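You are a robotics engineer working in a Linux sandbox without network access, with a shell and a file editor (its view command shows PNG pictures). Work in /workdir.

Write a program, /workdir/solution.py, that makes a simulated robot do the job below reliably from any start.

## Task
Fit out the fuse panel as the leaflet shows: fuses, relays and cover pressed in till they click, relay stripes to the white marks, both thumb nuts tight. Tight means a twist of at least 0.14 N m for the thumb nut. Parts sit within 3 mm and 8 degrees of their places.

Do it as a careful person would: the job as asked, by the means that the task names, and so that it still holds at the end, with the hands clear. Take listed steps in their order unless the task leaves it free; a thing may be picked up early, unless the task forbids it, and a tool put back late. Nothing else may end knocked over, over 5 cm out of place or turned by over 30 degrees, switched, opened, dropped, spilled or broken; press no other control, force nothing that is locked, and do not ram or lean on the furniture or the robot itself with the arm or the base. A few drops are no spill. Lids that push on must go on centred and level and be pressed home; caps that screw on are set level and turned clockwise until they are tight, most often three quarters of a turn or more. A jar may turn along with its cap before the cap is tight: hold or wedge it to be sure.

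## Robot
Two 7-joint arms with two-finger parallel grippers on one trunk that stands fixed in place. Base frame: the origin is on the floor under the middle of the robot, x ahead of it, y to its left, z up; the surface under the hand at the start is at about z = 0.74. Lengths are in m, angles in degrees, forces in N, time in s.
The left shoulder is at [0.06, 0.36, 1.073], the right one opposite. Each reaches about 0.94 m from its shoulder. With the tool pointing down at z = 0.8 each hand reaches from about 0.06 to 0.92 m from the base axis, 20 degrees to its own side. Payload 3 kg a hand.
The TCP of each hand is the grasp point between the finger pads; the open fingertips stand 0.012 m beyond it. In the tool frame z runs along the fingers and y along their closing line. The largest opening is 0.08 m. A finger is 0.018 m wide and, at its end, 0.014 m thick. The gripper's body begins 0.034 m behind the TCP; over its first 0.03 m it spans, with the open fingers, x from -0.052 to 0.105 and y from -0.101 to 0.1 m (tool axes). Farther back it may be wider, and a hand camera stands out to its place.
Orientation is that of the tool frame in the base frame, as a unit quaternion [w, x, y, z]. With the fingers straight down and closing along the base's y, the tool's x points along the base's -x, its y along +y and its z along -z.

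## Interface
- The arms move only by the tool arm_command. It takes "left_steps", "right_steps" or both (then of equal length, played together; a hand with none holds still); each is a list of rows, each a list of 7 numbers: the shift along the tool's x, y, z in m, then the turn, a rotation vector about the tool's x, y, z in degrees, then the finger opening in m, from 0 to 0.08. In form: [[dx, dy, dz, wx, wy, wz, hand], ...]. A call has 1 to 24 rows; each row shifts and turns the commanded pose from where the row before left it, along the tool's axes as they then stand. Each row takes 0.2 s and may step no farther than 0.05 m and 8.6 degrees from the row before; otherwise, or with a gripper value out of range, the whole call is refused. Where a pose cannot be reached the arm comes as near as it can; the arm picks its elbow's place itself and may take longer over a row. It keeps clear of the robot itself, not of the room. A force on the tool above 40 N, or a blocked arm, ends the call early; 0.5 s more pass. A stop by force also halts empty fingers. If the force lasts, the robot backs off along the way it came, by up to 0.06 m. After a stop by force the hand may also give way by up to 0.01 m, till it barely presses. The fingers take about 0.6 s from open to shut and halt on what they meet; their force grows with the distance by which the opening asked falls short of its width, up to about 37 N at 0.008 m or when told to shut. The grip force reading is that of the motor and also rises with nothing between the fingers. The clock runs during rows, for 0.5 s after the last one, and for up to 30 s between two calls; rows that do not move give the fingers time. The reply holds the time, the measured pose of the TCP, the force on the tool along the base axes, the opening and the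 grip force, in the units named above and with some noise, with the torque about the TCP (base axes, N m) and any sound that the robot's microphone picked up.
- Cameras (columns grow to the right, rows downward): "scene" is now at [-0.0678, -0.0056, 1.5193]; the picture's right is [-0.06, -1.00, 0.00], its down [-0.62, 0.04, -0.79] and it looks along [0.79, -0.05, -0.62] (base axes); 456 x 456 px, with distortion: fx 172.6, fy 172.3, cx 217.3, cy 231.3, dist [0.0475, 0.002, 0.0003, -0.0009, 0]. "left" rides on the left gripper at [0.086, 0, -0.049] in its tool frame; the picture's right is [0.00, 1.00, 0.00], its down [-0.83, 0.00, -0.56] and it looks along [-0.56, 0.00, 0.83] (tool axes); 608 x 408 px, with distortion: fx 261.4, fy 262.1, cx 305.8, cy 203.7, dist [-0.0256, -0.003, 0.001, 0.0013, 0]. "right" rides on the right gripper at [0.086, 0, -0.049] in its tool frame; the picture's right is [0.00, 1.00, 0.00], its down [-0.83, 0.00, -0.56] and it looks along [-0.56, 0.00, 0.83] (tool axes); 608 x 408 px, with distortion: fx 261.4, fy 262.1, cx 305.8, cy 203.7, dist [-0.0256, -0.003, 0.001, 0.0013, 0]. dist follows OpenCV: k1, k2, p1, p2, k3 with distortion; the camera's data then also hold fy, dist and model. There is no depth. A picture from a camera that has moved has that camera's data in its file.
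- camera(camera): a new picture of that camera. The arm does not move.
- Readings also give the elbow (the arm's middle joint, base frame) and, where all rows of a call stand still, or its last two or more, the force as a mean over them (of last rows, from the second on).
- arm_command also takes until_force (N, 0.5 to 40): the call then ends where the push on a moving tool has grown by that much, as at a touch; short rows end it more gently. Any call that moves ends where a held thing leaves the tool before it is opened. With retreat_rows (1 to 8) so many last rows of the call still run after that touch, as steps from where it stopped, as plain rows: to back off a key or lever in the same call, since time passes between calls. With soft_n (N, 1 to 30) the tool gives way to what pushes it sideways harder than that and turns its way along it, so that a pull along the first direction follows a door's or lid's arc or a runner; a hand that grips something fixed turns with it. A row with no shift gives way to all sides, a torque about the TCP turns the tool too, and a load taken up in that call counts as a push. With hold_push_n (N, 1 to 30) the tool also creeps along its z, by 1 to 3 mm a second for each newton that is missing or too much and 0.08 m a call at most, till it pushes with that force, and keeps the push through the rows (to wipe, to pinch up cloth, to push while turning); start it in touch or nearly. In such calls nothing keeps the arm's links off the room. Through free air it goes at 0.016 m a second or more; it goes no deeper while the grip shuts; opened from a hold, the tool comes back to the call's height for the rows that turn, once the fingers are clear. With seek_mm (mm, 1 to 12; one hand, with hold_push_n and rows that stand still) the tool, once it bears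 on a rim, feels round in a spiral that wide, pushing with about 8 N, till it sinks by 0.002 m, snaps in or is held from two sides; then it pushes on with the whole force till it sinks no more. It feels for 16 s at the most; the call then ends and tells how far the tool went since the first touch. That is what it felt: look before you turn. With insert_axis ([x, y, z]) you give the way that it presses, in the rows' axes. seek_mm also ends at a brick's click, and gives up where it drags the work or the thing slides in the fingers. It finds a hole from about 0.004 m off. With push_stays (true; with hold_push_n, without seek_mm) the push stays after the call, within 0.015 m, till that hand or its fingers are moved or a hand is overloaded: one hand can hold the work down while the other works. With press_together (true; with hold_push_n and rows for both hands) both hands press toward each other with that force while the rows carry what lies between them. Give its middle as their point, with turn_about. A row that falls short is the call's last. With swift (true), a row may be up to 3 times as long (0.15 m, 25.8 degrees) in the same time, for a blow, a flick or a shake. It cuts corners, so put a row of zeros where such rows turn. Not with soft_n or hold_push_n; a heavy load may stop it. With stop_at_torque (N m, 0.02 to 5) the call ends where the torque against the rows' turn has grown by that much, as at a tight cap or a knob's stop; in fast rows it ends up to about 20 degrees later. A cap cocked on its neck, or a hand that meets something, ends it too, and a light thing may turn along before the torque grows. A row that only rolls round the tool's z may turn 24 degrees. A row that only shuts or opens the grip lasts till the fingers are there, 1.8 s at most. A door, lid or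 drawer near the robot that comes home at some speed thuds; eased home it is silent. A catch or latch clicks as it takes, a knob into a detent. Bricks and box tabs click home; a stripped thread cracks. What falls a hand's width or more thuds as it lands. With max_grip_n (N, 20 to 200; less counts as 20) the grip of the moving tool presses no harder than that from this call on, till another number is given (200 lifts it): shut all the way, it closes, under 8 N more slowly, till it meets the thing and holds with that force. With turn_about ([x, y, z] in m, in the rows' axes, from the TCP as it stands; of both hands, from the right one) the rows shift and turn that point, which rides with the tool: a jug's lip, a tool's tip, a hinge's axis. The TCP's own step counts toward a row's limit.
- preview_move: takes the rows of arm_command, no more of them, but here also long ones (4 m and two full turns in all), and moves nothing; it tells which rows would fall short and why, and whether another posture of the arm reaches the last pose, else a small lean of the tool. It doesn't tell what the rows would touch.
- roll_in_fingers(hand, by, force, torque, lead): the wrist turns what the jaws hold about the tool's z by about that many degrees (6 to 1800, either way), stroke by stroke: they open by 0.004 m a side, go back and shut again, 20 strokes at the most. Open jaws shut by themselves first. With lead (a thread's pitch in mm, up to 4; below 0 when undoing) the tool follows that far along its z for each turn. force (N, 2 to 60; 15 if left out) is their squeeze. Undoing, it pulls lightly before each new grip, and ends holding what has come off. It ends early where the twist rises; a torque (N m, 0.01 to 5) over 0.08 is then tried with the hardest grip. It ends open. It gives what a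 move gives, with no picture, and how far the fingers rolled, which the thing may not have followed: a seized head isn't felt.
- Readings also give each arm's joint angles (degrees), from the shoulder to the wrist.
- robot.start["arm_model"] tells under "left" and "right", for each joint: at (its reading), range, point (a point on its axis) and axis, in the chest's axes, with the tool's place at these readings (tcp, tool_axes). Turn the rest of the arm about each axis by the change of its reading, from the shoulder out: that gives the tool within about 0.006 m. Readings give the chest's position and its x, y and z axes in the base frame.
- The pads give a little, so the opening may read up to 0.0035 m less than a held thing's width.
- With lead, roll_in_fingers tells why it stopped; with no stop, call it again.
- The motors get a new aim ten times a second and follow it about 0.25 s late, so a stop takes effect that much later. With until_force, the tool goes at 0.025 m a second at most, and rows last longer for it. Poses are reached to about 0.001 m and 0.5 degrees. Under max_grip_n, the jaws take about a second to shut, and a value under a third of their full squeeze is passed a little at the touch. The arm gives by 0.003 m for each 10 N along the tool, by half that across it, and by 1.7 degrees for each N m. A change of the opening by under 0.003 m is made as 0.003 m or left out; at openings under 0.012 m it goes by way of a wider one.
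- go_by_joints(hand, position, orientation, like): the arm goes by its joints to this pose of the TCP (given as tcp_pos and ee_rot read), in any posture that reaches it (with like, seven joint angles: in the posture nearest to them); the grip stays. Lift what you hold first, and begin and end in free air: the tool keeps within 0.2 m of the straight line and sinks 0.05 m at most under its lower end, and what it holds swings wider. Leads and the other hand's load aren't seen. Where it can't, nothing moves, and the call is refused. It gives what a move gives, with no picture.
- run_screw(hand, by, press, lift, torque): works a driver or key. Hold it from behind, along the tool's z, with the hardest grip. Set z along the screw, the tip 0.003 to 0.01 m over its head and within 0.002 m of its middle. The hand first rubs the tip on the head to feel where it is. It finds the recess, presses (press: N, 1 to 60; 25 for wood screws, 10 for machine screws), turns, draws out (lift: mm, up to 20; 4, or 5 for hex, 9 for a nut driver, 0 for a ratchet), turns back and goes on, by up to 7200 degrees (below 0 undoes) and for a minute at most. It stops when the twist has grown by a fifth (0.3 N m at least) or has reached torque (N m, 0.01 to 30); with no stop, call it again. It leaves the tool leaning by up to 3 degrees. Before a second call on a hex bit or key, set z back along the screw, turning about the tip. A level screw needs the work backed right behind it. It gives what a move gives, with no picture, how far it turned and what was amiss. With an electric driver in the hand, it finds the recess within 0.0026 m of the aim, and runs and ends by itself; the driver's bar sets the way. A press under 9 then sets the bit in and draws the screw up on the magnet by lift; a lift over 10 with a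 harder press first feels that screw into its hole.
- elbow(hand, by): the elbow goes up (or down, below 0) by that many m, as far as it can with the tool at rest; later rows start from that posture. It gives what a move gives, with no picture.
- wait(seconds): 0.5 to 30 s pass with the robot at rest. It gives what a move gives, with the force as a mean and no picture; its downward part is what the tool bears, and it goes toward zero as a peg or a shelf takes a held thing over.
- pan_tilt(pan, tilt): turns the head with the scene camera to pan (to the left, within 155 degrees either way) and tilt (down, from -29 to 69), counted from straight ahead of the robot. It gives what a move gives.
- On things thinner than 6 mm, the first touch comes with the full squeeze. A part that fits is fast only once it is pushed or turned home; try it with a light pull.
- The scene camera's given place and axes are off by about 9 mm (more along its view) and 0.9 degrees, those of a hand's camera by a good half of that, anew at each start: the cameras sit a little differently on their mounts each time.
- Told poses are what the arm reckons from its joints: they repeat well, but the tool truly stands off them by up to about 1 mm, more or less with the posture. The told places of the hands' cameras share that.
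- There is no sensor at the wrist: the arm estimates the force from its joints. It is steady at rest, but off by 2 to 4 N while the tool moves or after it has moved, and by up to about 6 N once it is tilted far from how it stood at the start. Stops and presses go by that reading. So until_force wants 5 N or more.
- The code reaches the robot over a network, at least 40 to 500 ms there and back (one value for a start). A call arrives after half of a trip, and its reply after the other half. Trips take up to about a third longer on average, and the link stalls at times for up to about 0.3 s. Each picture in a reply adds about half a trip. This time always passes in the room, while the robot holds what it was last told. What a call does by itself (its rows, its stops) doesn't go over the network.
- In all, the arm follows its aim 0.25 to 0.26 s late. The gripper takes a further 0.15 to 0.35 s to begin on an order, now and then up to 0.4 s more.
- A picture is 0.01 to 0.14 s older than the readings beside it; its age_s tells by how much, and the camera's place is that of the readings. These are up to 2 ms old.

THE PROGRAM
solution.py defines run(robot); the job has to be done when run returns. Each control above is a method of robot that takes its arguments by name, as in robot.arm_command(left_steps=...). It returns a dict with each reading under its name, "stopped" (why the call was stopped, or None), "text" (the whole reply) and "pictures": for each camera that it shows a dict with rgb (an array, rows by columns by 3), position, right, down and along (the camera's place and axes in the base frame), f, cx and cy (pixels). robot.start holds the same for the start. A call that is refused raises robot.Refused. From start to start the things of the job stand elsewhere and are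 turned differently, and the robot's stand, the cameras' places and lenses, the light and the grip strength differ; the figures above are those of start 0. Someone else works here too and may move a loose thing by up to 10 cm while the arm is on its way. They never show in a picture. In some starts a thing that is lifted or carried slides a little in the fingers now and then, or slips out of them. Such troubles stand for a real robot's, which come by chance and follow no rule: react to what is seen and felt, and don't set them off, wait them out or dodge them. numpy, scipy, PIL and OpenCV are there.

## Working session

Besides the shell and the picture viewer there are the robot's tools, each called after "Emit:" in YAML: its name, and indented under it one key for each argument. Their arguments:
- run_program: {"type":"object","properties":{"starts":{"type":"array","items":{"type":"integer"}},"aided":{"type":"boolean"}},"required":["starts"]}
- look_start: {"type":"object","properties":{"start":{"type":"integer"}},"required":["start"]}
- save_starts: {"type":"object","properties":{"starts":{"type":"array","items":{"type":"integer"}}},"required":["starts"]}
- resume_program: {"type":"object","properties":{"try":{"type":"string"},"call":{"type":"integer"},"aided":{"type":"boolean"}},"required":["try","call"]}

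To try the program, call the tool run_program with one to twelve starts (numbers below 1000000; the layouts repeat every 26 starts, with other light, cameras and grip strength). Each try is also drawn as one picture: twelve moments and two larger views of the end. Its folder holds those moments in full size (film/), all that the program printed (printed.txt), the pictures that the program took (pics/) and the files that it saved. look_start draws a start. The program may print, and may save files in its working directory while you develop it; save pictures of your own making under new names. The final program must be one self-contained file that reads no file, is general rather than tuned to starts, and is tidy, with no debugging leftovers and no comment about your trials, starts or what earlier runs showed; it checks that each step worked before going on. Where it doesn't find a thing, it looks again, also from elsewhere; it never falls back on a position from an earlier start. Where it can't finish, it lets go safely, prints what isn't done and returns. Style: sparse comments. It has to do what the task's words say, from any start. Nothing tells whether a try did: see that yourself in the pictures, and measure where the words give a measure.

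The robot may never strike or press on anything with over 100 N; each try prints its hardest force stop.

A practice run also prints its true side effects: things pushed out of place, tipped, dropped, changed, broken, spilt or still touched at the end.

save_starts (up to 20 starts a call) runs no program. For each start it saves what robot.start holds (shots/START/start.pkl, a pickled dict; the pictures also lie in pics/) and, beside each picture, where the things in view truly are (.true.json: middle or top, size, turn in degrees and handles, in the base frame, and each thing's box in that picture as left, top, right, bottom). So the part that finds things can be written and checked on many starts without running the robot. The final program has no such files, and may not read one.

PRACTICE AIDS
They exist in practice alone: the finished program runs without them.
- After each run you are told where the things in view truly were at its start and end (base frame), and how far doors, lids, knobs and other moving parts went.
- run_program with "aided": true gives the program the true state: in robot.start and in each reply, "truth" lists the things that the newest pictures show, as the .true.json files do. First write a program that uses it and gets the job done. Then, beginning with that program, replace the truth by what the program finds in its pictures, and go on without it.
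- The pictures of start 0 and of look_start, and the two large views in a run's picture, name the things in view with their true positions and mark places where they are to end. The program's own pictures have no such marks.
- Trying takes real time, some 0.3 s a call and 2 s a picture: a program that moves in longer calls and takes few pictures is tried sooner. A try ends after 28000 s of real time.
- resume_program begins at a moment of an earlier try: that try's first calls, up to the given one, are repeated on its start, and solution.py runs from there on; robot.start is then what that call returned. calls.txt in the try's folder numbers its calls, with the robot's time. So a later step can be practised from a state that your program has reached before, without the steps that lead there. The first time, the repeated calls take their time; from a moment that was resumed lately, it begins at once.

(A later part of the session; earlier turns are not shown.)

```bash
cd /workdir; ls; wc -l src/*.py; ls dev runs
```

```text
dev
pics
runs
shots
solution.py
src
start0
tmp
   99 src/a_head.py
  148 src/b_arm.py
  232 src/c_shapes.py
  353 src/d_view.py
  268 src/e_find.py
  267 src/f_plan.py
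  405 src/g_job.py
 1772 total
dev:
acc.py
ba.py
bench.py
build.sh
calib_test.py
data.py
dbg.py
dims.py
dry.py
ed.py
find_test.py
geo.py
geo2.py
held.py
hooks.py
hts.py
idt.py
log.py
mont.py
off.py
old.py
ortho0.py
ov.py
pi.py
plan_test.py
pm.py
pmap.py
srv.py
t1.py
t_survey.py
truth.py
x1.py
x2.py
x3.py
x4.py
x5.py
x6.py
x_lib.py

runs:
002_start1
004_start0
005_start0
006_start0
006_start26
007_start0
008_start0
009_start0
010_start0
011_start0
012_start0
013_start0
013_start1
013_start10
013_start11
013_start2
013_start3
013_start4
013_start5
013_start6
013_start7
013_start8
013_start9
014_start0
015_start0
016_start0
016_start3
017_start12
017_start13
017_start14
018_start15
018_start16
019_start17
019_start18
019_start19
019_start20
019_start21
019_start22
019_start23
019_start24
019_start25
```

```bash
cd /workdir; cat src/a_head.py src/b_arm.py src/c_shapes.py
```

```text
"""Fit out the fuse panel: four relays, eight fuses, the main link with its thumb nuts, the cover.

The hand cameras are calibrated on the panel's lettering, and known shapes are matched to their
pictures to find every part. A relay or fuse is picked up as it lies and passed to the other hand,
which takes it by the head and presses it in.
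"""
import collections
import contextlib
import copy
import itertools

import cv2
import numpy as np
from scipy.optimize import least_squares
from scipy.spatial.transform import Rotation

MM = 0.001
X, Y, Z = np.eye(3)


class Setback(Exception):
    """A step did not work out."""


# ---------------------------------------------------------------- poses (4 x 4, also in stacks)

def frame(axes=np.eye(3), origin=(0, 0, 0)):
    axes, origin = np.asarray(axes, float), np.asarray(origin, float)
    pose = np.zeros(np.broadcast_shapes(axes.shape[:-2], origin.shape[:-1]) + (4, 4))
    pose[..., :3, :3], pose[..., :3, 3], pose[..., 3, 3] = axes, origin, 1
    return pose


def shift(offset):
    return frame(origin=offset)


def spin(vector):
    vector = np.asarray(vector, float)
    return frame(Rotation.from_rotvec(vector.reshape(-1, 3)).as_matrix().reshape(vector.shape + (3,)))


def turn(axis, degrees):
    return spin(np.radians(degrees)[..., None] * axis)


def inverse(pose):
    axes = np.swapaxes(pose[..., :3, :3], -1, -2)
    return frame(axes, -(axes @ pose[..., :3, 3:])[..., 0])


def carry(pose, points):
    points = np.asarray(points, float)
    moved = points @ np.swapaxes(pose[..., :3, :3], -1, -2)
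    return moved + (pose[..., :3, 3] if points.ndim == 1 else pose[..., None, :3, 3])


def spot(pose):
    return pose[..., :3, 3]


def rotation_vector(pose):
    return Rotation.from_matrix(pose[..., :3, :3]).as_rotvec()


def heading(vector):
    return np.degrees(np.arctan2(vector[..., 1], vector[..., 0]))


def length(vector):
    return np.linalg.norm(vector, axis=-1)


def unit(vector):
    return vector / np.maximum(length(vector), 1e-9)[..., None]


def degrees_from(cosine):
    return np.degrees(np.arccos(np.clip(cosine, -1, 1)))


def apart(a, b):
    """Distance and angle between two poses."""
    cosine = ((a[..., :3, :3] * b[..., :3, :3]).sum((-1, -2)) - 1) / 2
    return length(spot(a) - spot(b)), degrees_from(cosine)


def downward(yaw=0.0, pitch=0.0):
    """Tool pointing down, its camera facing along yaw; pitch lowers the camera's side."""
    return turn(Z, yaw) @ turn(Y, 180 - np.asarray(pitch))


def grid(*ranges):
    return np.stack(np.meshgrid(*ranges, indexing='ij'), -1).reshape(-1, len(ranges)).astype(float)


def span(half, step):
    return np.arange(-(half // step), half // step + 1) * step


# ---------------------------------------------------------------- arms

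class Chain:
    """Joint model of one arm."""

    EASY = np.radians([10, 30, 0, 110, 0, 50, -45])
    STRAIN = np.array([0.3, 0, 1.0, 0, 0.25, 0, 0.02])

    def __init__(self, start, side):
        model = start['arm_model'][side]
        chest = frame(np.transpose(start['chest axes']), start['chest position'])
        self.zero = np.radians(model['at'])
        self.low, self.high = np.radians(np.array(model['range']) + [8, -8]).T
        self.low[3] = np.radians(40)
        self.axes = unit(np.array(model['axis'])) @ chest[:3, :3].T
        self.points = carry(chest, model['point'])
        self.tool = chest @ spin(rotation_vector(frame(np.transpose(model['tool_axes']))))
        self.tool[:3, 3] = carry(chest, model['tcp'])
        self.skew = np.cross(np.eye(3), self.axes[:, None])
        self.sign, self.refused = np.sign(self.points[1, 1]), []

    def forward(self, q):
        rotation, origin = np.eye(3), np.zeros((len(q), 3))
        axes, points = np.empty((2, len(q), 7, 3))
        angle = (q - self.zero)[..., None, None]
        steps = np.eye(3) + np.sin(angle) * self.skew + (1 - np.cos(angle)) * (self.skew @ self.skew)
        for i, point in enumerate(self.points):
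            axes[:, i], points[:, i] = rotation @ self.axes[i], rotation @ point + origin
            rotation = rotation @ steps[:, i]
            origin = points[:, i] - rotation @ point
        return frame(rotation, origin) @ self.tool, axes, points

    def descend(self, goals, q, rounds=40):
        for i in range(rounds):
            tool, axes, points = self.forward(q)
            miss = np.hstack([3 * (spot(goals) - spot(tool)), rotation_vector(goals @ inverse(tool))])
            slope = np.concatenate([3 * np.cross(axes, spot(tool)[:, None] - points), axes], -1)
            ease = self.STRAIN * (self.EASY - q)
            ease += 3 * (np.maximum(self.low + 0.45 - q, 0) - np.maximum(q - self.high + 0.45, 0))
            ease *= 0.3 * (i < rounds - 8)
            normal = np.swapaxes(slope, 1, 2) @ slope + 0.002 * np.eye(6)
            rest = miss[..., None] - np.swapaxes(slope, 1, 2) @ ease[..., None]
            step = ease + (slope @ np.linalg.solve(normal, rest))[..., 0]
            q = np.clip(q + step / np.maximum(1, np.abs(step).max(1, keepdims=True) / 0.4), self.low, self.high)
        distance, angle = apart(goals, self.forward(q)[0])
        cramp = np.maximum(0.45 - np.minimum(q - self.low, self.high - q), 0)
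        strain = (self.STRAIN * (q - self.EASY) ** 2 + 3 * cramp ** 2).sum(1)
        return q, np.where((distance < MM) & (angle < 0.5), strain, np.inf)

    def solve(self, goals):
        """The easiest posture for each goal and its strain, infinite where out of reach."""
        goals = goals.reshape(-1, 4, 4)
        seeds = np.tile(self.EASY, (len(goals), 2, 1))
        seeds[..., 6] = np.radians([-130, 40])
        q, strain = self.descend(np.repeat(goals, 2, 0), seeds.reshape(-1, 7))
        best = 2 * np.arange(len(goals)) + strain.reshape(-1, 2).argmin(1)
        across = np.maximum(-self.sign * spot(goals)[:, 1] - 0.3 * spot(goals)[:, 0], 0)
        strain = np.where(across < 0.1, strain[best] + (across / 0.06) ** 2, np.inf)
        for pose in self.refused:
            distance, angle = apart(goals, pose)
            strain[(distance < 0.03) & (angle < 35)] = np.inf
        return q[best], strain


class Arm:
    def __init__(self, robot, side, state):
        self.robot, self.side, self.state = robot, side, state
        self.sign = 1 if side == 'left' else -1
        self.chain = Chain(robot.start, side)
        self.camera = Camera(robot.start['pictures'][side], self.pose)
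        self.opening = min(self.width, 0.08)
        self.load, self.clicks = None, 0

    @property
    def pose(self):
        w, x, y, z = self.state[self.side + '_ee_rot']
        return frame(Rotation.from_quat([x, y, z, w]).as_matrix(), self.state[self.side + '_tcp_pos'])

    @property
    def height(self):
        return self.state[self.side + '_tcp_pos'][2]

    @property
    def joints(self):
        return np.radians(self.state[self.side + '_joint angles'])

    @property
    def width(self):
        return self.state[self.side + '_grip_width']

    def free_roll(self, joints):
        """How many degrees the wrist can roll back and on, about the tool's z, from that posture."""
        tool, axes, _ = self.chain.forward(joints[None])
        room = np.degrees([joints[6] - self.chain.low[6], self.chain.high[6] - joints[6]]) - 15
        return room if axes[0, 6] @ tool[0, :3, 2] > 0 else room[::-1]

    def play(self, steps, **options):
        """Run steps in the tool's axes (m, degrees); returns why they stopped early, if they did."""
        rows = [[*map(float, step), float(self.opening)] for step in steps]
        for i in range(0, len(rows), 24):
            self.state.update(self.robot.arm_command(**{self.side + '_steps': rows[i:i + 24]}, **options))
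            self.clicks += any(word in self.state['text'].partition('heard')[2] for word in ('snap', 'click'))
            if self.state['stopped']:
                break
        return self.state['stopped']

    def move(self, goal, step=0.03, rest=0, **options):
        """Straight to the goal; returns why it stopped early, if it did."""
        way = inverse(self.pose) @ goal
        twist = rotation_vector(way)
        count = int(max(1, np.ceil(length(spot(way)) / step), np.ceil(np.degrees(length(twist)) / 8)))
        steps = [[*spin(twist * i / count)[:3, :3].T @ spot(way) / count, *np.degrees(twist) / count]
                 for i in range(count)]
        return self.play(steps + [np.zeros(6)] * rest, **options)

    def rise(self, height, **options):
        return self.move(shift(height * Z) @ self.pose, **options)

    def roll(self, degrees, step, **options):
        count = int(np.ceil(abs(degrees) / step))
        return self.play([[0, 0, 0, 0, 0, degrees / count]] * count, **options)

    def settle(self, goal, **options):
        """Down to the goal in two moves; the second makes up for what the first has missed."""
        halfway = shift(max(self.height - spot(goal)[2], 0) / 2 * Z) @ goal
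        return self.move(halfway, step=0.012, **options) or self.move(goal, step=0.006, **options)

    def swing(self, goal, posture):
        x, y, z, w = Rotation.from_matrix(goal[:3, :3]).as_quat().tolist()
        try:
            self.state.update(self.robot.go_by_joints(
                hand=self.side, position=spot(goal).tolist(), orientation=[w, x, y, z],
                like=np.degrees(posture).tolist()))
        except self.robot.Refused:
            return False
        return not self.state['stopped']

    def grip(self, opening, **options):
        self.opening = min(opening, 0.08)
        self.play([np.zeros(6)], **options)

    def holds(self):
        return self.load is not None and abs(self.width + MM - self.load.width) < 4 * MM

    def look(self):
        self.play([np.zeros(6)])
        return View(self.robot.camera(camera=self.side)['pictures'][self.side], self.camera, self.width)

# ---------------------------------------------------------------- shapes

class Boxes:
    """A set of oriented boxes."""

    def __init__(self, poses=(), halves=()):
        self.poses, self.halves = np.reshape(poses, (-1, 4, 4)), np.reshape(halves, (-1, 1, 3))
        self.back = inverse(self.poses)

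    def __add__(self, other):
        return Boxes(np.vstack([self.poses, other.poses]), np.vstack([self.halves, other.halves]))

    def at(self, pose):
        return Boxes(pose @ self.poses, self.halves)

    def near(self, point, radius):
        keep = self.distances(point)[:, 0] < radius
        return Boxes(self.poses[keep], self.halves[keep])

    @staticmethod
    def outside(points, half):
        x, y, z = np.moveaxis(np.abs(points) - half, -1, 0)
        beyond = np.sqrt(np.maximum(x, 0) ** 2 + np.maximum(y, 0) ** 2 + np.maximum(z, 0) ** 2)
        return beyond + np.minimum(np.maximum(np.maximum(x, y), z), 0)

    def distances(self, points):
        return self.outside(carry(self.back, np.reshape(points, (-1, 3))), self.halves)

    def gaps(self, poses, cloud, limit=0.05):
        """For each pose of a cloud of points, its least distance to the boxes, up to the limit."""
        gaps, middle = np.full(len(poses), limit), cloud.mean(0)
        nearby = self.distances(carry(poses, middle)) < length(cloud - middle).max() + limit
        for back, half, near in zip(self.back, self.halves, nearby):
            gaps[near] = np.minimum(gaps[near], self.outside(carry(back @ poses[near], cloud), half).min(1))
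        return gaps

    def clearance(self, points):
        return self.distances(points).min(0, initial=1.0).reshape(np.shape(points)[:-1])

    def hide(self, points, eyes):
        """For each box, which of the points it hides from the eyes."""
        origin = carry(self.back, points)
        ray = carry(self.back, np.reshape(eyes, (-1, 3))) - origin + 1e-12
        first, second = (-self.halves - origin) / ray, (self.halves - origin) / ray
        enter, leave = np.minimum(first, second).max(-1), np.maximum(first, second).min(-1)
        return (enter < leave) & (leave > 0) & (enter < 1)

    def corners(self):
        return carry(self.poses, grid(*[[-1, 1]] * 3) * self.halves)

    def skin(self, pitch):
        """Points along the boxes' edges and over their far faces."""
        clouds = []
        for pose, half in zip(self.poses, self.halves[:, 0]):
            points = grid(*[np.linspace(-1, 1, int(np.ceil(2 * h / pitch)) + 1) for h in half])
            clouds.append(carry(pose, points[((np.abs(points) == 1).sum(1) > 1) | (points[:, 2] == 1)] * half))
        return np.vstack(clouds)


class Piece:
    """A box or upright cylinder, in mm, with rounded edges and the paint that it shows."""

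    def __init__(self, xs, ys, zs, paint=None, radius=0.0, sides=4):
        low, high = np.sort([xs, ys, zs]).T * MM
        self.centre, self.half = (low + high) / 2, (high - low) / 2
        self.paint, self.radius, self.sides = paint, radius * MM, sides

    def edges(self, pitch):
        """Rows of point, normal of one face, normal of the other face, length stood for."""
        half = self.half - self.radius
        angle = (np.arange(self.sides) + 0.5) * 2 * np.pi / self.sides
        ring = np.c_[np.cos(angle), np.sin(angle), 0 * angle] * half / np.cos(np.pi / self.sides)
        normals = unit(np.cross(np.roll(ring, -1, 0) - ring, Z))
        rows = []
        for i, corner in enumerate(ring):
            lines = [(corner - half * Z, corner + half * Z, normals[i], normals[i - 1])]
            lines += [(corner + half * up, ring[(i + 1) % self.sides] + half * up, normals[i], up) for up in (Z, -Z)]
            for a, b, one, other in lines:
                count = int(np.ceil(length(b - a) / pitch)) if length(b - a) > 1.2 * MM else 0
                rows += [[*self.centre + a + (b - a) * (k + 0.5) / count, *one, *other, length(b - a) / count]
                         for k in range(count)]
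        return np.array(rows)

    def faces(self):
        """Rows of point, normal, area stood for."""
        rows = []
        for axis, side in itertools.product(range(3), (1, -1)):
            normal, across = side * np.eye(3)[axis], np.delete(np.eye(3) * self.half, axis, 0)
            area = 4 * length(across).prod()
            if self.paint and length(across).min() > MM and (self.sides == 4 or axis == 2):
                spots = grid(*[[-0.6, 0, 0.6] if length(a) > 6 * MM else [-0.4, 0.4] for a in across]) @ across
                rows += [[*self.centre + normal * self.half + p, *normal, area / len(spots)] for p in spots]
        return np.reshape(rows, (-1, 7))


class Shape:
    """Pieces that make a thing; the first is its body."""

    def __init__(self, *pieces, pitch=4.0):
        self.pieces = pieces
        self.boxes = boxes_of(pieces)
        edges = [p.edges(pitch * MM) for p in pieces]
        self.owner = np.repeat(np.arange(len(pieces)), [len(e) for e in edges])
        self.points, self.one, self.other, size = np.split(np.vstack(edges), [3, 6, 9], 1)
        self.size, self.radius = size[:, 0], np.array([p.radius for p in pieces])[self.owner]
        self.corners = self.boxes.corners().reshape(-1, 3)
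        faces = [p.faces() for p in pieces]
        self.face_owner = np.repeat(np.arange(len(pieces)), [len(f) for f in faces])
        self.face_points, self.face_normals, self.areas = np.split(np.vstack(faces), [3, 6], 1)
        self.paints = np.array([p.paint or '' for p in pieces])

    def surface(self, poses, eye):
        """Visible face samples of all poses: pose index, sample index, point, area as seen."""
        eyes = carry(inverse(poses), eye)
        facing = (unit(eyes[:, None] - self.face_points) * self.face_normals).sum(-1)
        k, f = np.nonzero(facing > 0.15)
        shown = ~self.boxes.hide(self.face_points[f] + 0.02 * MM * self.face_normals[f], eyes[k]).any(0)
        k, f = k[shown], f[shown]
        return k, f, carry(poses, self.face_points)[k, f], self.areas[f, 0] * facing[k, f]

    def outline(self, poses, eye):
        """Visible contour samples of all poses: pose index, sample index, point, outward normal."""
        eyes = carry(inverse(poses), eye)
        rays = eyes[:, None] - self.points
        k, e = np.nonzero((rays * self.one).sum(-1) * (rays * self.other).sum(-1) < 0)
        normal = unit(np.cross(np.cross(self.one[e], self.other[e]), rays[k, e]))
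        normal *= np.sign((normal * (self.one + self.other)[e]).sum(-1, keepdims=True))
        point = self.points[e] + self.radius[e, None] * normal
        hidden = self.boxes.hide(point + 0.3 * MM * (normal + unit(rays[k, e])), eyes[k])
        hidden[self.owner[e], np.arange(len(e))] = False
        k, e, point, normal = (a[~hidden.any(0)] for a in (k, e, point, normal))
        axes = poses[k, :3, :3]
        return k, e, (axes @ point[..., None])[..., 0] + spot(poses)[k], (axes @ normal[..., None])[..., 0]


def about(centre, size):
    return centre - size / 2, centre + size / 2


def pads(opening):
    """The finger pads, by their outer, lower and far edges; the inner ones are grooved."""
    inner = opening / MM / 2
    shape = Shape(*[Piece((-8.75, 8.75), (s * inner, s * (inner + 9.3)), (-5.4, 9.6), 'black') for s in (1, -1)],
                  pitch=1.5)
    x, y, z = np.abs(shape.points.T) / MM - [[0], [inner], [0]]
    shape.size *= (x > 8.7) & ((y > 2) & (y < 8) | (y > 9.2) & (z < 7))
    return shape


def boxes_of(pieces):
    return Boxes([shift(p.centre) for p in pieces], [p.half for p in pieces])


def finger_boxes(opening, layers=((9, 0, 14, -5.5, 10), (9.5, 8, 19, -12, -5.5), (10, 12, 25, -19, -12),
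                                  (11, 3, 27, -34, -19))):
    return boxes_of([Piece((-x, x), side * (opening / MM / 2 + np.array([a, b])), (top, bottom))
                     for side in (1, -1) for x, a, b, top, bottom in layers])


def cable(width, course):
    """Boxes along a course of x, y and height, in mm."""
    starts, ends = np.array(course[:-1]) * MM, np.array(course[1:]) * MM
    poses = shift((starts + ends) / 2 * [1, 1, 0]) @ turn(Z, heading(ends - starts))
    return Boxes(poses, np.c_[length(ends - starts) / 2, np.full(len(ends), width * MM / 2), (starts + ends)[:, 2] / 2])


def finger_tips(opening):
    return finger_boxes(opening, [(9, 0, 14, 11.9, 12)])


HAND = boxes_of([Piece((-32, 32), (-101, 101), (-105, -34)), Piece((-52, -32), (-12, 12), (-66, -34)),
                 Piece((32, 105), (-25, 25), (-80, -34))])
WRIST = boxes_of([Piece((-55, 55), (-55, 55), (-280, -105))])

# The panel's frame: on the table under the middle of the fuse block, x away from the robot.
PLATE_TOP = 18
FUSE_SLOTS = [(0, 77 - 22 * i) for i in range(8)]
RELAY_SOCKETS = [(77.2, 77.7 - 50 * i) for i in range(4)]
STUDS = [(8.8, -142.2), (60.8, -142.2)]
PANEL = Shape(
    Piece((-46, 109.5), (-169.5, 109), (0, PLATE_TOP), 'slate'), Piece((-8, 78), (-156.5, -128), (18, 29), 'red'),
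    Piece((-19, 19), (-92, 92), (18, 32)),
    *[Piece(about(x, 30), about(y, 30), (18, 30)) for x, y in RELAY_SOCKETS],
    *[Piece(about(x, 6), about(y, 6), (29, 40)) for x, y in STUDS],
    *[Piece(about(x, 21), ys, (0, 5)) for x in (-22, 84) for ys in ((109, 126), (-187, -169))],
    Piece((139, 168), (93, 132), (0, 16)))
LOOM = (cable(11, [(153.5, 93, 10), (154, 0, 9), (152, -45, 8), (143, -90, 8)])
        + cable(7, [(145, -90, 8), (135, -123, 10), (124, -139, 12), (110, -143, 12)])
        + cable(6, [(139, -85, 8), (128, -103, 11), (110, -111, 12)])
        + cable(34, [(110, 15, 11), (132, 13, 11)]) + cable(22, [(132, 11, 8), (148, -6, 8)]))
# Lettering on the plate: centre of its ink, half height and half width of a window around it.
LABELS = np.array(
    [(-34.8, y, 8, 11) for y in (76.75, 54.85, 32.55, 10.75, -10.95, -33.45, -55.2, -77.45)]
    + [(52.75, 77.9, 7, 20), (52.45, 27.8, 7, 20), (52.45, -22.45, 7, 17), (52.45, -73.0, 7, 20),
       (-24.6, -141.75, 6, 23.5)]) * MM
LABEL_SPOTS = np.c_[LABELS[:, :2], np.full(len(LABELS), PLATE_TOP * MM)]


# Parts have their origin in the body's middle and z pointing the way they go in.
def fuse_shape(colour):
    shape = Shape(Piece((-4, 4), (-14, 14), (-11, 11), colour, 1.4),
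                  Piece((-4.5, 4.5), (-14.5, 14.5), (-11, -8), colour, 0.9),
                  *[Piece((-0.5, 0.5), about(y, 8), (11, 22.8)) for y in (8.4, -8.4)])
    shape.size *= np.choose(shape.owner, [1, 0.5 * (shape.points[:, 2] < -9.2 * MM), 2, 2])
    shape.areas[shape.face_owner == 1] *= 0.3
    return shape


def relay_shape(colour):
    blades = [Piece(about(x, 1), about(y, 6.3), (12, 24), 'blade') for x, y in ((6.7, 0), (-6.7, 6.4), (-6.7, -6.4))]
    return Shape(Piece((-13, 13), (-13, 13), (-12.1, 12.1), colour, 1.2), *blades,
                 Piece((6.5, 11), (-11, 11), (-12.45, -12.4), 'white'))


def hole(x, diameter, z):
    return Piece(about(x, diameter), about(0, diameter), about(z, 0.1), sides=8)


NUT = Shape(Piece((-10.2, 10.2), (-10.2, 10.2), (-4.5, 4.5), 'brass', 0.6, 20),
            Piece((-7, 7), (-7, 7), (4.5, 8.5), sides=12), hole(0, 6.6, -4.55))
LINK = Shape(Piece((-38, 38), (-10, 10), (-1.4, 1.4), 'copper'), hole(26, 7.5, -1.45), hole(-26, 7.5, -1.45))
COVER = Shape(Piece((-96.5, 96.5), (-22.5, 22.5), (-20, 20), 'glass'), pitch=8)
FUSE_RACK = Shape(Piece((-56, 56), (-82, 82), (0, 4), 'wood'),
                  *[Piece(about(x, 39), (-79, 79), (4, 18)) for x in (32, -32)], pitch=12)
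RELAY_RACK = Shape(Piece((-56, 56), (-55, 55), (0, 4), 'wood'),
                   *[Piece(about(x, 31), about(y, 30), (4, 17)) for x, y in grid([-32, 32], [-30, 30])], pitch=10)
LINK_REST = Shape(Piece((-50, 50), (-16, 16), (0, 4), 'wood'), Piece((-47, 47), (-7, 7), (4, 14)), pitch=8)

SLOPE = turn(Y, 31)
LEAFLET = boxes_of([Piece((-2, 30), (-211, 211), (0, 315))]).at(SLOPE) + boxes_of(
    [Piece((x, 198), (-211, 211), (0, z)) for x, z in ((0, 8), (60, 100), (120, 200))])
```

```bash
cd /workdir; cat src/d_view.py
```

```text
# ---------------------------------------------------------------- pictures

def placement(picture):
    axes = frame(np.transpose([picture['right'], picture['down'], picture['along']]))
    return shift(picture['position']) @ spin(rotation_vector(axes))


def ramp(value, start, end):
    return np.clip((value - start) / (end - start), 0, 1)


class Camera:
    def __init__(self, picture, tool):
        self.told = inverse(tool) @ placement(picture)
        self.mount = self.told
        self.tint = np.ones(3, np.float32)

    def balance(self, views):
        whites = np.array([view.white() for view in views if view.camera is self]).reshape(-1, 3)
        if len(whites):
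            self.tint = np.median(whites / whites.mean(1, keepdims=True), 0).astype(np.float32)


class View:
    """One picture of a hand camera, with the place it was taken from."""

    def __init__(self, picture, camera, opening):
        self.camera, self.opening = camera, opening
        self.tool = placement(picture) @ inverse(camera.told)
        self.rgb = picture['rgb'].astype(np.float32) / 255
        self.focal = np.array([picture['f'], picture.get('fy', picture['f'])])
        self.centre = np.array([picture['cx'], picture['cy']])
        self.dist = picture.get('dist', np.zeros(5))
        self.fingers = finger_boxes(opening).at(self.tool)
        self.maps = {}

    @property
    def pose(self):
        return self.tool @ self.camera.mount

    def project(self, points, pose=None):
        local = carry(inverse(self.pose if pose is None else pose), points)
        depth = np.maximum(local[..., 2], 1e-4)
        x, y = local[..., 0] / depth, local[..., 1] / depth
        k1, k2, p1, p2, k3 = self.dist
        r2 = np.minimum(x * x + y * y, 3)
        gain = 1 + r2 * (k1 + r2 * (k2 + r2 * k3)) + 2 * (p1 * y + p2 * x)
        return np.stack([x * gain + p2 * r2, y * gain + p1 * r2], -1) * self.focal + self.centre

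    def sample(self, image, points):
        pixels = self.project(points).astype(np.float32)
        count = pixels.size // 2
        padded = np.zeros((count // 512 + 1, 512, 2), np.float32)
        padded.ravel()[:2 * count] = pixels.ravel()
        values = cv2.remap(image, padded, None, cv2.INTER_LINEAR, borderMode=cv2.BORDER_REPLICATE)
        return values.reshape(-1, *image.shape[2:])[:count].reshape(pixels.shape[:-1] + image.shape[2:])

    def frames(self, points, margin=3):
        pixels = self.project(points)
        return ((pixels > margin) & (pixels < np.array(self.rgb.shape[1::-1]) - 1 - margin)).all(-1)

    def sees(self, points, screens=Boxes()):
        flat = np.reshape(points, (-1, 3))
        clear = self.frames(flat)
        clear[clear] = ~(screens + self.fingers).hide(flat[clear], spot(self.pose)).any(0)
        return clear.reshape(np.shape(points)[:-1])

    def grain(self, point):
        """Size of a pixel at that point."""
        return length(point - spot(self.pose)) / self.focal[0]

    def white(self):
        """Colour of the bright, grey part of the picture, which is the table."""
        pixels = self.rgb[::4, ::4].reshape(-1, 3)
        level = pixels.min(1)
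        low, high = np.percentile(level, [55, 85])
        return np.median(pixels[(level >= low) & (level <= high)], 0)

    def hsv(self):
        if 'hsv' not in self.maps:
            balanced = cv2.GaussianBlur(self.rgb, (0, 0), 0.7) / self.camera.tint
            self.maps['hsv'] = cv2.cvtColor(balanced / (self.white() / self.camera.tint).mean(), cv2.COLOR_RGB2HSV)
        return self.maps['hsv']

    def paint(self, name):
        """How well each pixel fits that paint, from 0 to 1."""
        if name not in self.maps:
            hue, saturation, value = cv2.split(self.hsv())
            middle, spread, saturations, values = PAINTS[name]
            match = ramp(np.abs((hue - middle + 180) % 360 - 180), spread + 8, spread)
            for channel, (a, b, c, d) in ((saturation, saturations), (value, values)):
                match = match * ramp(channel, a, b) * ramp(channel, d, c)
            self.maps[name] = np.maximum(match, self.paint(ALSO[name]) if name in ALSO else 0).astype(np.float32)
        return self.maps[name]


# Hue and its spread; then saturation and brightness, each as: none, full, full, none.
PAINTS = {
    'black': (0, 180, (-1, 0, 2, 3), (-1, 0, 0.22, 0.42)),
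    'slate': (0, 180, (-1, 0, 0.3, 0.5), (-1, 0, 0.7, 0.85)),
    'white': (0, 180, (-1, 0, 0.15, 0.35), (0.3, 0.55, 3, 4)),
    'glass': (198, 12, (0.04, 0.08, 0.22, 0.32), (0.3, 0.5, 3, 4)),
    'red': (358, 6, (0.22, 0.45, 2, 3), (0.12, 0.25, 3, 4)),
    'orange': (23, 5, (0.35, 0.6, 2, 3), (0.35, 0.7, 3, 4)),
    'shaded orange': (13, 7, (0.5, 0.7, 2, 3), (0.03, 0.08, 0.7, 0.9)),
    'yellow': (51, 5, (0.25, 0.5, 2, 3), (0.2, 0.45, 3, 4)),
    'shaded yellow': (43, 5, (0.55, 0.75, 2, 3), (0.04, 0.12, 0.7, 0.9)),
    'green': (135, 15, (0.12, 0.3, 2, 3), (0.08, 0.18, 3, 4)),
    'blue': (221, 10, (0.3, 0.55, 2, 3), (0.06, 0.16, 3, 4)),
    'brown': (19, 5, (0.2, 0.42, 2, 3), (0.03, 0.08, 0.65, 0.9)),
    'copper': (22, 6, (0.3, 0.55, 2, 3), (0.15, 0.3, 3, 4)),
    'brass': (40, 6, (0.45, 0.68, 2, 3), (0.08, 0.2, 3, 4)),
    'glint': (52, 10, (0.15, 0.28, 0.6, 0.75), (0.95, 1.1, 3, 4)),
    'blade': (36, 7, (0.25, 0.5, 2, 3), (0.08, 0.25, 3, 4)),
    'wood': (33, 9, (0.15, 0.3, 2, 3), (0.1, 0.25, 3, 4)),
}
ALSO = {'shaded orange': 'orange', 'shaded yellow': 'yellow', 'brass': 'glint'}


class Overhead:
    """Maps of paints on level planes over the table, agreed between several views."""

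    def __init__(self, views, table, cell=0.003, centre=(0.66, 0.0), half=(0.42, 0.72)):
        self.table, self.cell = table, cell
        self.xs, self.ys = centre[0] + span(half[0], cell), centre[1] + span(half[1], cell)
        points = self.points(0.01)
        self.weights = {view: np.maximum(unit(spot(view.pose) - points)[..., 2] - 0.45, 0) * view.sees(points)
                        for view in views}

    def points(self, height):
        return grid(self.xs, self.ys, [self.table + height]).reshape(len(self.xs), -1, 3)

    def heat(self, paint, height):
        points = self.points(height)
        total = np.zeros(points.shape[:2])
        for view, weight in self.weights.items():
            total[weight > 0] += weight[weight > 0] * view.sample(view.paint(paint), points[weight > 0])
        return (total / (sum(self.weights.values()) + 0.03)).astype(np.float32)

    def locate(self, pieces, height, yaws, taken=Boxes(), rim=0.012):
        """Level pose at which the pieces best cover their paints, clear of the given boxes; how well."""
        allowed = taken.clearance(self.points(2 * MM)) > 0
        heats = [allowed * self.heat(piece.paint, height + piece.centre[2] + piece.half[2]) for piece in pieces]
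        steps = span(max(length(np.abs(p.centre[:2]) + p.half[:2]) for p in pieces) + 2 * rim, self.cell)
        best = -np.inf, None
        for yaw in yaws:
            local, response = carry(turn(Z, -yaw), grid(steps, steps, [0])), 0
            for piece, heat in zip(pieces, heats):
                excess = (np.abs(local - piece.centre) - piece.half)[:, :2].max(1).reshape(len(steps), -1)
                inside, around = excess < 0, (excess > 0) & (excess < rim)
                kernel = inside / inside.sum() - around / around.sum()
                response += cv2.filter2D(heat, -1, kernel, borderType=cv2.BORDER_CONSTANT) / len(pieces)
            i, j = np.unravel_index(response.argmax(), response.shape)
            if response[i, j] > best[0]:
                best = response[i, j], shift([self.xs[i], self.ys[j], self.table + height]) @ turn(Z, yaw)
        return best[::-1]

    def blobs(self, paint, height, taken):
        """Places where a patch of the paint stands out, the clearest first."""
        heat, points = self.heat(paint, height), self.points(height)
        inner, outer = (cv2.GaussianBlur(heat, (0, 0), size / self.cell) for size in (0.006, 0.02))
        response = inner - outer
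        peaks = (response == cv2.dilate(response, np.ones((7, 7)))) & (response > 0.1)
        points = points[peaks][np.argsort(-response[peaks])]
        return points[taken.clearance(points) > 0]


def find_edges(view, shape, poses, reach, screens):
    """Along each contour normal: the offset to the likeliest edge and how strong that is."""
    k, e, points, normals = shape.outline(poses, spot(view.pose))
    shown = view.sees(points + 0.8 * MM * normals, screens)
    k, e, points, normals = k[shown], e[shown], points[shown], normals[shown]
    step = max(0.5 * view.grain(spot(poses[0])), reach / 12)
    offsets = span(max(reach, 2 * step) + 2 * step, step)
    line = points[:, None] + offsets[:, None] * normals[:, None]
    colours = view.sample(view.rgb, line)
    level = 0.15 + 0.5 * (colours[:, 2:] + colours[:, :-2]).max(-1) / 2
    strength = length(colours[:, 2:] - colours[:, :-2]) / level
    for paint in set(shape.paints) - {''}:
        own = shape.paints[shape.owner[e]] == paint
        match = np.pad(view.sample(view.paint(paint), line[own]), ((0, 0), (3, 3)), 'edge')
        strength[own] *= 0.25 + 0.75 * ramp(match[:, :-8] - match[:, 8:], 0, 0.5)
    inner = strength[:, 1:-1]
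    crest = (inner >= strength[:, :-2]) & (inner >= strength[:, 2:])
    best = (inner * crest * np.exp(-0.5 * (offsets[2:-2] / max(reach, 2 * step)) ** 2)).argmax(1)
    left, top, right = (strength[np.arange(len(best)), best + i] for i in range(3))
    fraction = np.clip(0.5 * (right - left) / np.maximum(2 * top - left - right, 1e-6), -0.5, 0.5)
    top = top * crest.any(1)
    return k, e, points, normals, offsets[best + 2] + fraction * step, top / (top + 0.15)


def align(views, shape, poses, slack, reaches, screens=Boxes(), axes=np.eye(4), floor=None):
    """Draw the poses' contours onto the pictures' edges. Slack: m and degrees, along the given axes."""
    basis = np.kron(np.eye(2), axes[:3, :3])
    prior = basis @ np.diag(np.r_[slack[:3], np.radians(slack[3:])] ** -2.0) @ basis.T
    first = poses = np.reshape(poses, (-1, 4, 4))
    for reach in reaches:
        drift = np.hstack([spot(poses) - spot(first), rotation_vector(poses @ inverse(first))])
        matrix, pull = np.tile(prior, (len(poses), 1, 1)), -drift @ prior
        for view in views:
            k, e, points, normals, offset, strength = find_edges(view, shape, poses, reach, screens)
            grain = np.hypot(view.grain(spot(poses[0])), 0.4 * MM)
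            weight = strength ** 2 * shape.size[e] / (4 * MM) / grain ** 2
            weight /= 1 + (offset / (0.35 * reach + 0.3 * grain)) ** 2
            slope = np.hstack([normals, np.cross(points - spot(poses)[k], normals)])
            share = (k == np.arange(len(poses))[:, None]) * weight
            matrix += (share @ (slope[:, :, None] * slope[:, None]).reshape(-1, 36)).reshape(-1, 6, 6)
            pull += share @ (slope * offset[:, None])
        if floor is not None:
            corners = carry(poses, shape.corners)
            lowest = corners[np.arange(len(poses)), corners[..., 2].argmin(1)]
            slope = np.hstack([np.tile(Z, (len(poses), 1)), np.cross(lowest - spot(poses), Z)])
            gap = floor - lowest[:, 2]
            weight = np.where(gap > 0, 0.5 * MM, 1.5 * MM - 0.5 * gap)[:, None] ** -2.0
            matrix += weight[..., None] * slope[:, :, None] * slope[:, None]
            pull += weight * slope * gap[:, None]
        step = np.linalg.solve(matrix, pull[..., None])[..., 0]
        poses = frame((spin(step[:, 3:]) @ poses)[:, :3, :3], spot(poses) + step[:, :3])
    return poses


def rate(views, shape, poses, screens=Boxes()):
    """Evidence for each pose from edges and paints; near 1 for a perfect match, below 0 for none."""
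    count, (edges, fill) = len(poses), np.zeros((2, len(poses)))
    body = shape.pieces[0].half
    girth, area = 8 * length(body) / 3 ** 0.5 * 1.3, 2 * (body * np.roll(body, 1)).sum()
    for view in views:
        grain = np.hypot(view.grain(spot(poses[0])), 0.6 * MM)
        k, e, points, normals, offset, strength = find_edges(view, shape, poses, 1.5 * grain, screens)
        spill = view.sample(view.paint(shape.paints[0]), points + 3 * grain * normals) * (shape.owner[e] == 0)
        edges += np.bincount(k, shape.size[e] * (strength / (1 + (offset / grain) ** 2) - 0.3 - spill / 2), count) / girth
        k, f, points, areas = shape.surface(poses, spot(view.pose))
        areas = areas * view.sees(points, screens) / area * np.where(shape.face_owner[f] == 0, 1, 2)
        for paint in set(shape.paints) - {''}:
            own = shape.paints[shape.face_owner[f]] == paint
            fill += np.bincount(k[own], areas[own] * (view.sample(view.paint(paint), points[own]) - 0.5), count)
    return (edges + fill) / len(views)


# ---------------------------------------------------------------- the panel's lettering

def ink_map(view, panel, xs, ys):
    points = carry(panel, grid(xs, ys, [PLATE_TOP * MM]))
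    return view.sample(view.rgb, points).min(-1).reshape(len(xs), len(ys)), points.reshape(len(xs), -1, 3)


def match_lettering(view, panel, cell=0.001):
    """Where the labels seem to lie in this view, when the panel is only roughly known."""
    xs, ys = np.arange(-0.08, 0.1, cell), np.arange(-0.205, 0.135, cell)
    ink, points = ink_map(view, panel, xs, ys)
    ink = cv2.morphologyEx(ink, cv2.MORPH_TOPHAT, np.ones((7, 7))) * view.sees(points)
    ink = cv2.GaussianBlur(np.minimum(ink, 0.35), (0, 0), 1.5).astype(np.float32)
    margin, best = 28, (-np.inf, None)
    for yaw, scale in itertools.product(span(4.5, 1.5), (0.97, 1.0, 1.03)):
        centres = carry(turn(Z, yaw), LABEL_SPOTS * [scale, scale, 1])
        template = np.zeros((len(xs) - 2 * margin, len(ys) - 2 * margin), np.float32)
        for centre, half in zip(centres, LABELS[:, 2:]):
            gap = np.maximum(np.abs(xs[margin:-margin, None] - centre[0]) - half[0],
                             np.abs(ys[margin:-margin] - centre[1]) - half[1])
            template += (gap < -0.003) * 2.0 - (gap < 0.001)
        response = cv2.matchTemplate(ink, template, cv2.TM_CCORR)
        peak = np.unravel_index(response.argmax(), response.shape)
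        if response[peak] > best[0]:
            best = response[peak], centres + np.r_[np.subtract(peak, margin) * cell, 0]
    return best[1]


def read_labels(view, panel, centres, screens):
    """Indices of the labels in plain sight and the pixels of their centres."""
    found = []
    for i, (centre, half) in enumerate(zip(centres, LABELS[:, 2:])):
        inked = carry(panel, centre + grid([-1, 1], [-1, 0, 1], [1]) * [*half - 0.0015, 0.5 * MM])
        if not view.sees(inked, screens).all() or unit(spot(view.pose) - inked[0])[2] < 0.45:
            continue
        for _ in range(4):
            xs, ys = centre[0] + span(half[0], 0.3 * MM), centre[1] + span(half[1], 0.3 * MM)
            grey = ink_map(view, panel, xs, ys)[0]
            dark, light = np.percentile(grey, [20, 95])
            ink = np.clip((grey - dark) / (light - dark + 1e-6) - 0.2, 0, 0.7) + 1e-9
            centre = np.array([ink.sum(1) @ xs / ink.sum(), ink.sum(0) @ ys / ink.sum(), centre[2]])
        if light - dark > 0.15 and ink[[0, -1]].mean(1).max() < 0.03 and ink[:, [0, -1]].mean(0).max() < 0.08:
            found.append((i, *view.project(carry(panel, centre))))
    found = np.reshape(found, (-1, 3))
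    return found[:, 0].astype(int), found[:, 1:]


def adjust(views, readings, panel, mount_slack):
    """Fit the cameras' mounts and the panel's pose to the labels read in the views."""
    cameras = list(dict.fromkeys(view.camera for view in views))
    slack = np.r_[0.03, 0.03, 0.01, 0.1, np.tile([mount_slack] * 3 + [0.015] * 3, len(cameras)),
                  np.full(3 * len(views), 0.5 * MM)]

    def unpack(scaled):
        place, mounts, sways = np.split(scaled * slack, [4, 4 + 6 * len(cameras)])
        return (panel @ shift(place[:3]) @ spin(place[3] * Z),
                [c.mount @ shift(m[:3]) @ spin(m[3:]) for c, m in zip(cameras, mounts.reshape(-1, 6))],
                shift(sways.reshape(-1, 3)))

    def misses(scaled):
        pose, mounts, sways = unpack(scaled)
        spots = carry(pose, LABEL_SPOTS)
        errors = np.concatenate([
            view.project(spots[index], sway @ view.tool @ mounts[cameras.index(view.camera)]) - pixels
            for view, (index, pixels), sway in zip(views, readings, sways)]).ravel() / 0.2
        return np.r_[errors / (1 + (errors / 2) ** 2) ** 0.25, scaled]

    result = least_squares(misses, np.zeros(len(slack)), method='lm', max_nfev=12 * len(slack))
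    pose, mounts, _ = unpack(result.x)
    for camera, mount in zip(cameras, mounts):
        camera.mount = mount
    return pose, 0.2 * np.median(np.abs(result.fun[:-len(slack)]))


def panel_offset(view, panel, screens):
    """How far the panel seems to stand off its place, which shows the arm's own error at this pose."""
    index, pixels = read_labels(view, panel, LABEL_SPOTS, screens)
    spots = carry(panel, LABEL_SPOTS[index])

    def misses(scaled):
        return np.r_[(view.project(spots + scaled * MM) - pixels).ravel() / 0.4, scaled / [1, 1, 0.7]]

    return least_squares(misses, np.zeros(3), loss='soft_l1').x * MM


def pad_offset(views):
    """How far the finger pads seem to stand off their place in these views of one camera and opening."""
    still = copy.copy(views[0])
    still.rgb, still.maps = np.median([view.rgb for view in views], 0), {}
    still.tool, still.fingers = np.eye(4), Boxes()
    shape = pads(np.mean([view.opening for view in views]))
    return spot(align([still], shape, np.eye(4), [0.01] * 3 + [0.001] * 3, np.array([3, 2, 1.5, 1, 1]) * MM)[0])



def calibrate(views, panel):
    """Set the cameras' mounts by the panel's lettering and the finger pads; the panel's exact pose."""
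    near = [view for view in views
            if view.sees(carry(panel, LABEL_SPOTS)).sum() >= 6 and view.grain(spot(panel)) < 1.45 * MM]
    readings = [read_labels(view, panel, match_lettering(view, panel), Boxes()) for view in near]
    if sum(len(index) for index, _ in readings) < 20:
        raise Setback("the panel's lettering could not be read")
    panel, _ = adjust(near, readings, panel, 0.008)
    for mount_slack in (0.008, 1e-4):
        readings = [read_labels(view, panel, LABEL_SPOTS, PANEL.boxes.at(panel)) for view in near]
        panel, miss = adjust(near, readings, panel, mount_slack)
        for camera in {view.camera for view in near if mount_slack > MM}:
            camera.mount = shift(-pad_offset([view for view in views if view.camera is camera])) @ camera.mount
    if miss > 0.3 or len({view.camera for view, (index, _) in zip(near, readings) if len(index) >= 5}) < 2:
        for view in views:
            view.camera.mount = view.camera.told
        raise Setback('the cameras could not be calibrated')
    return panel
```

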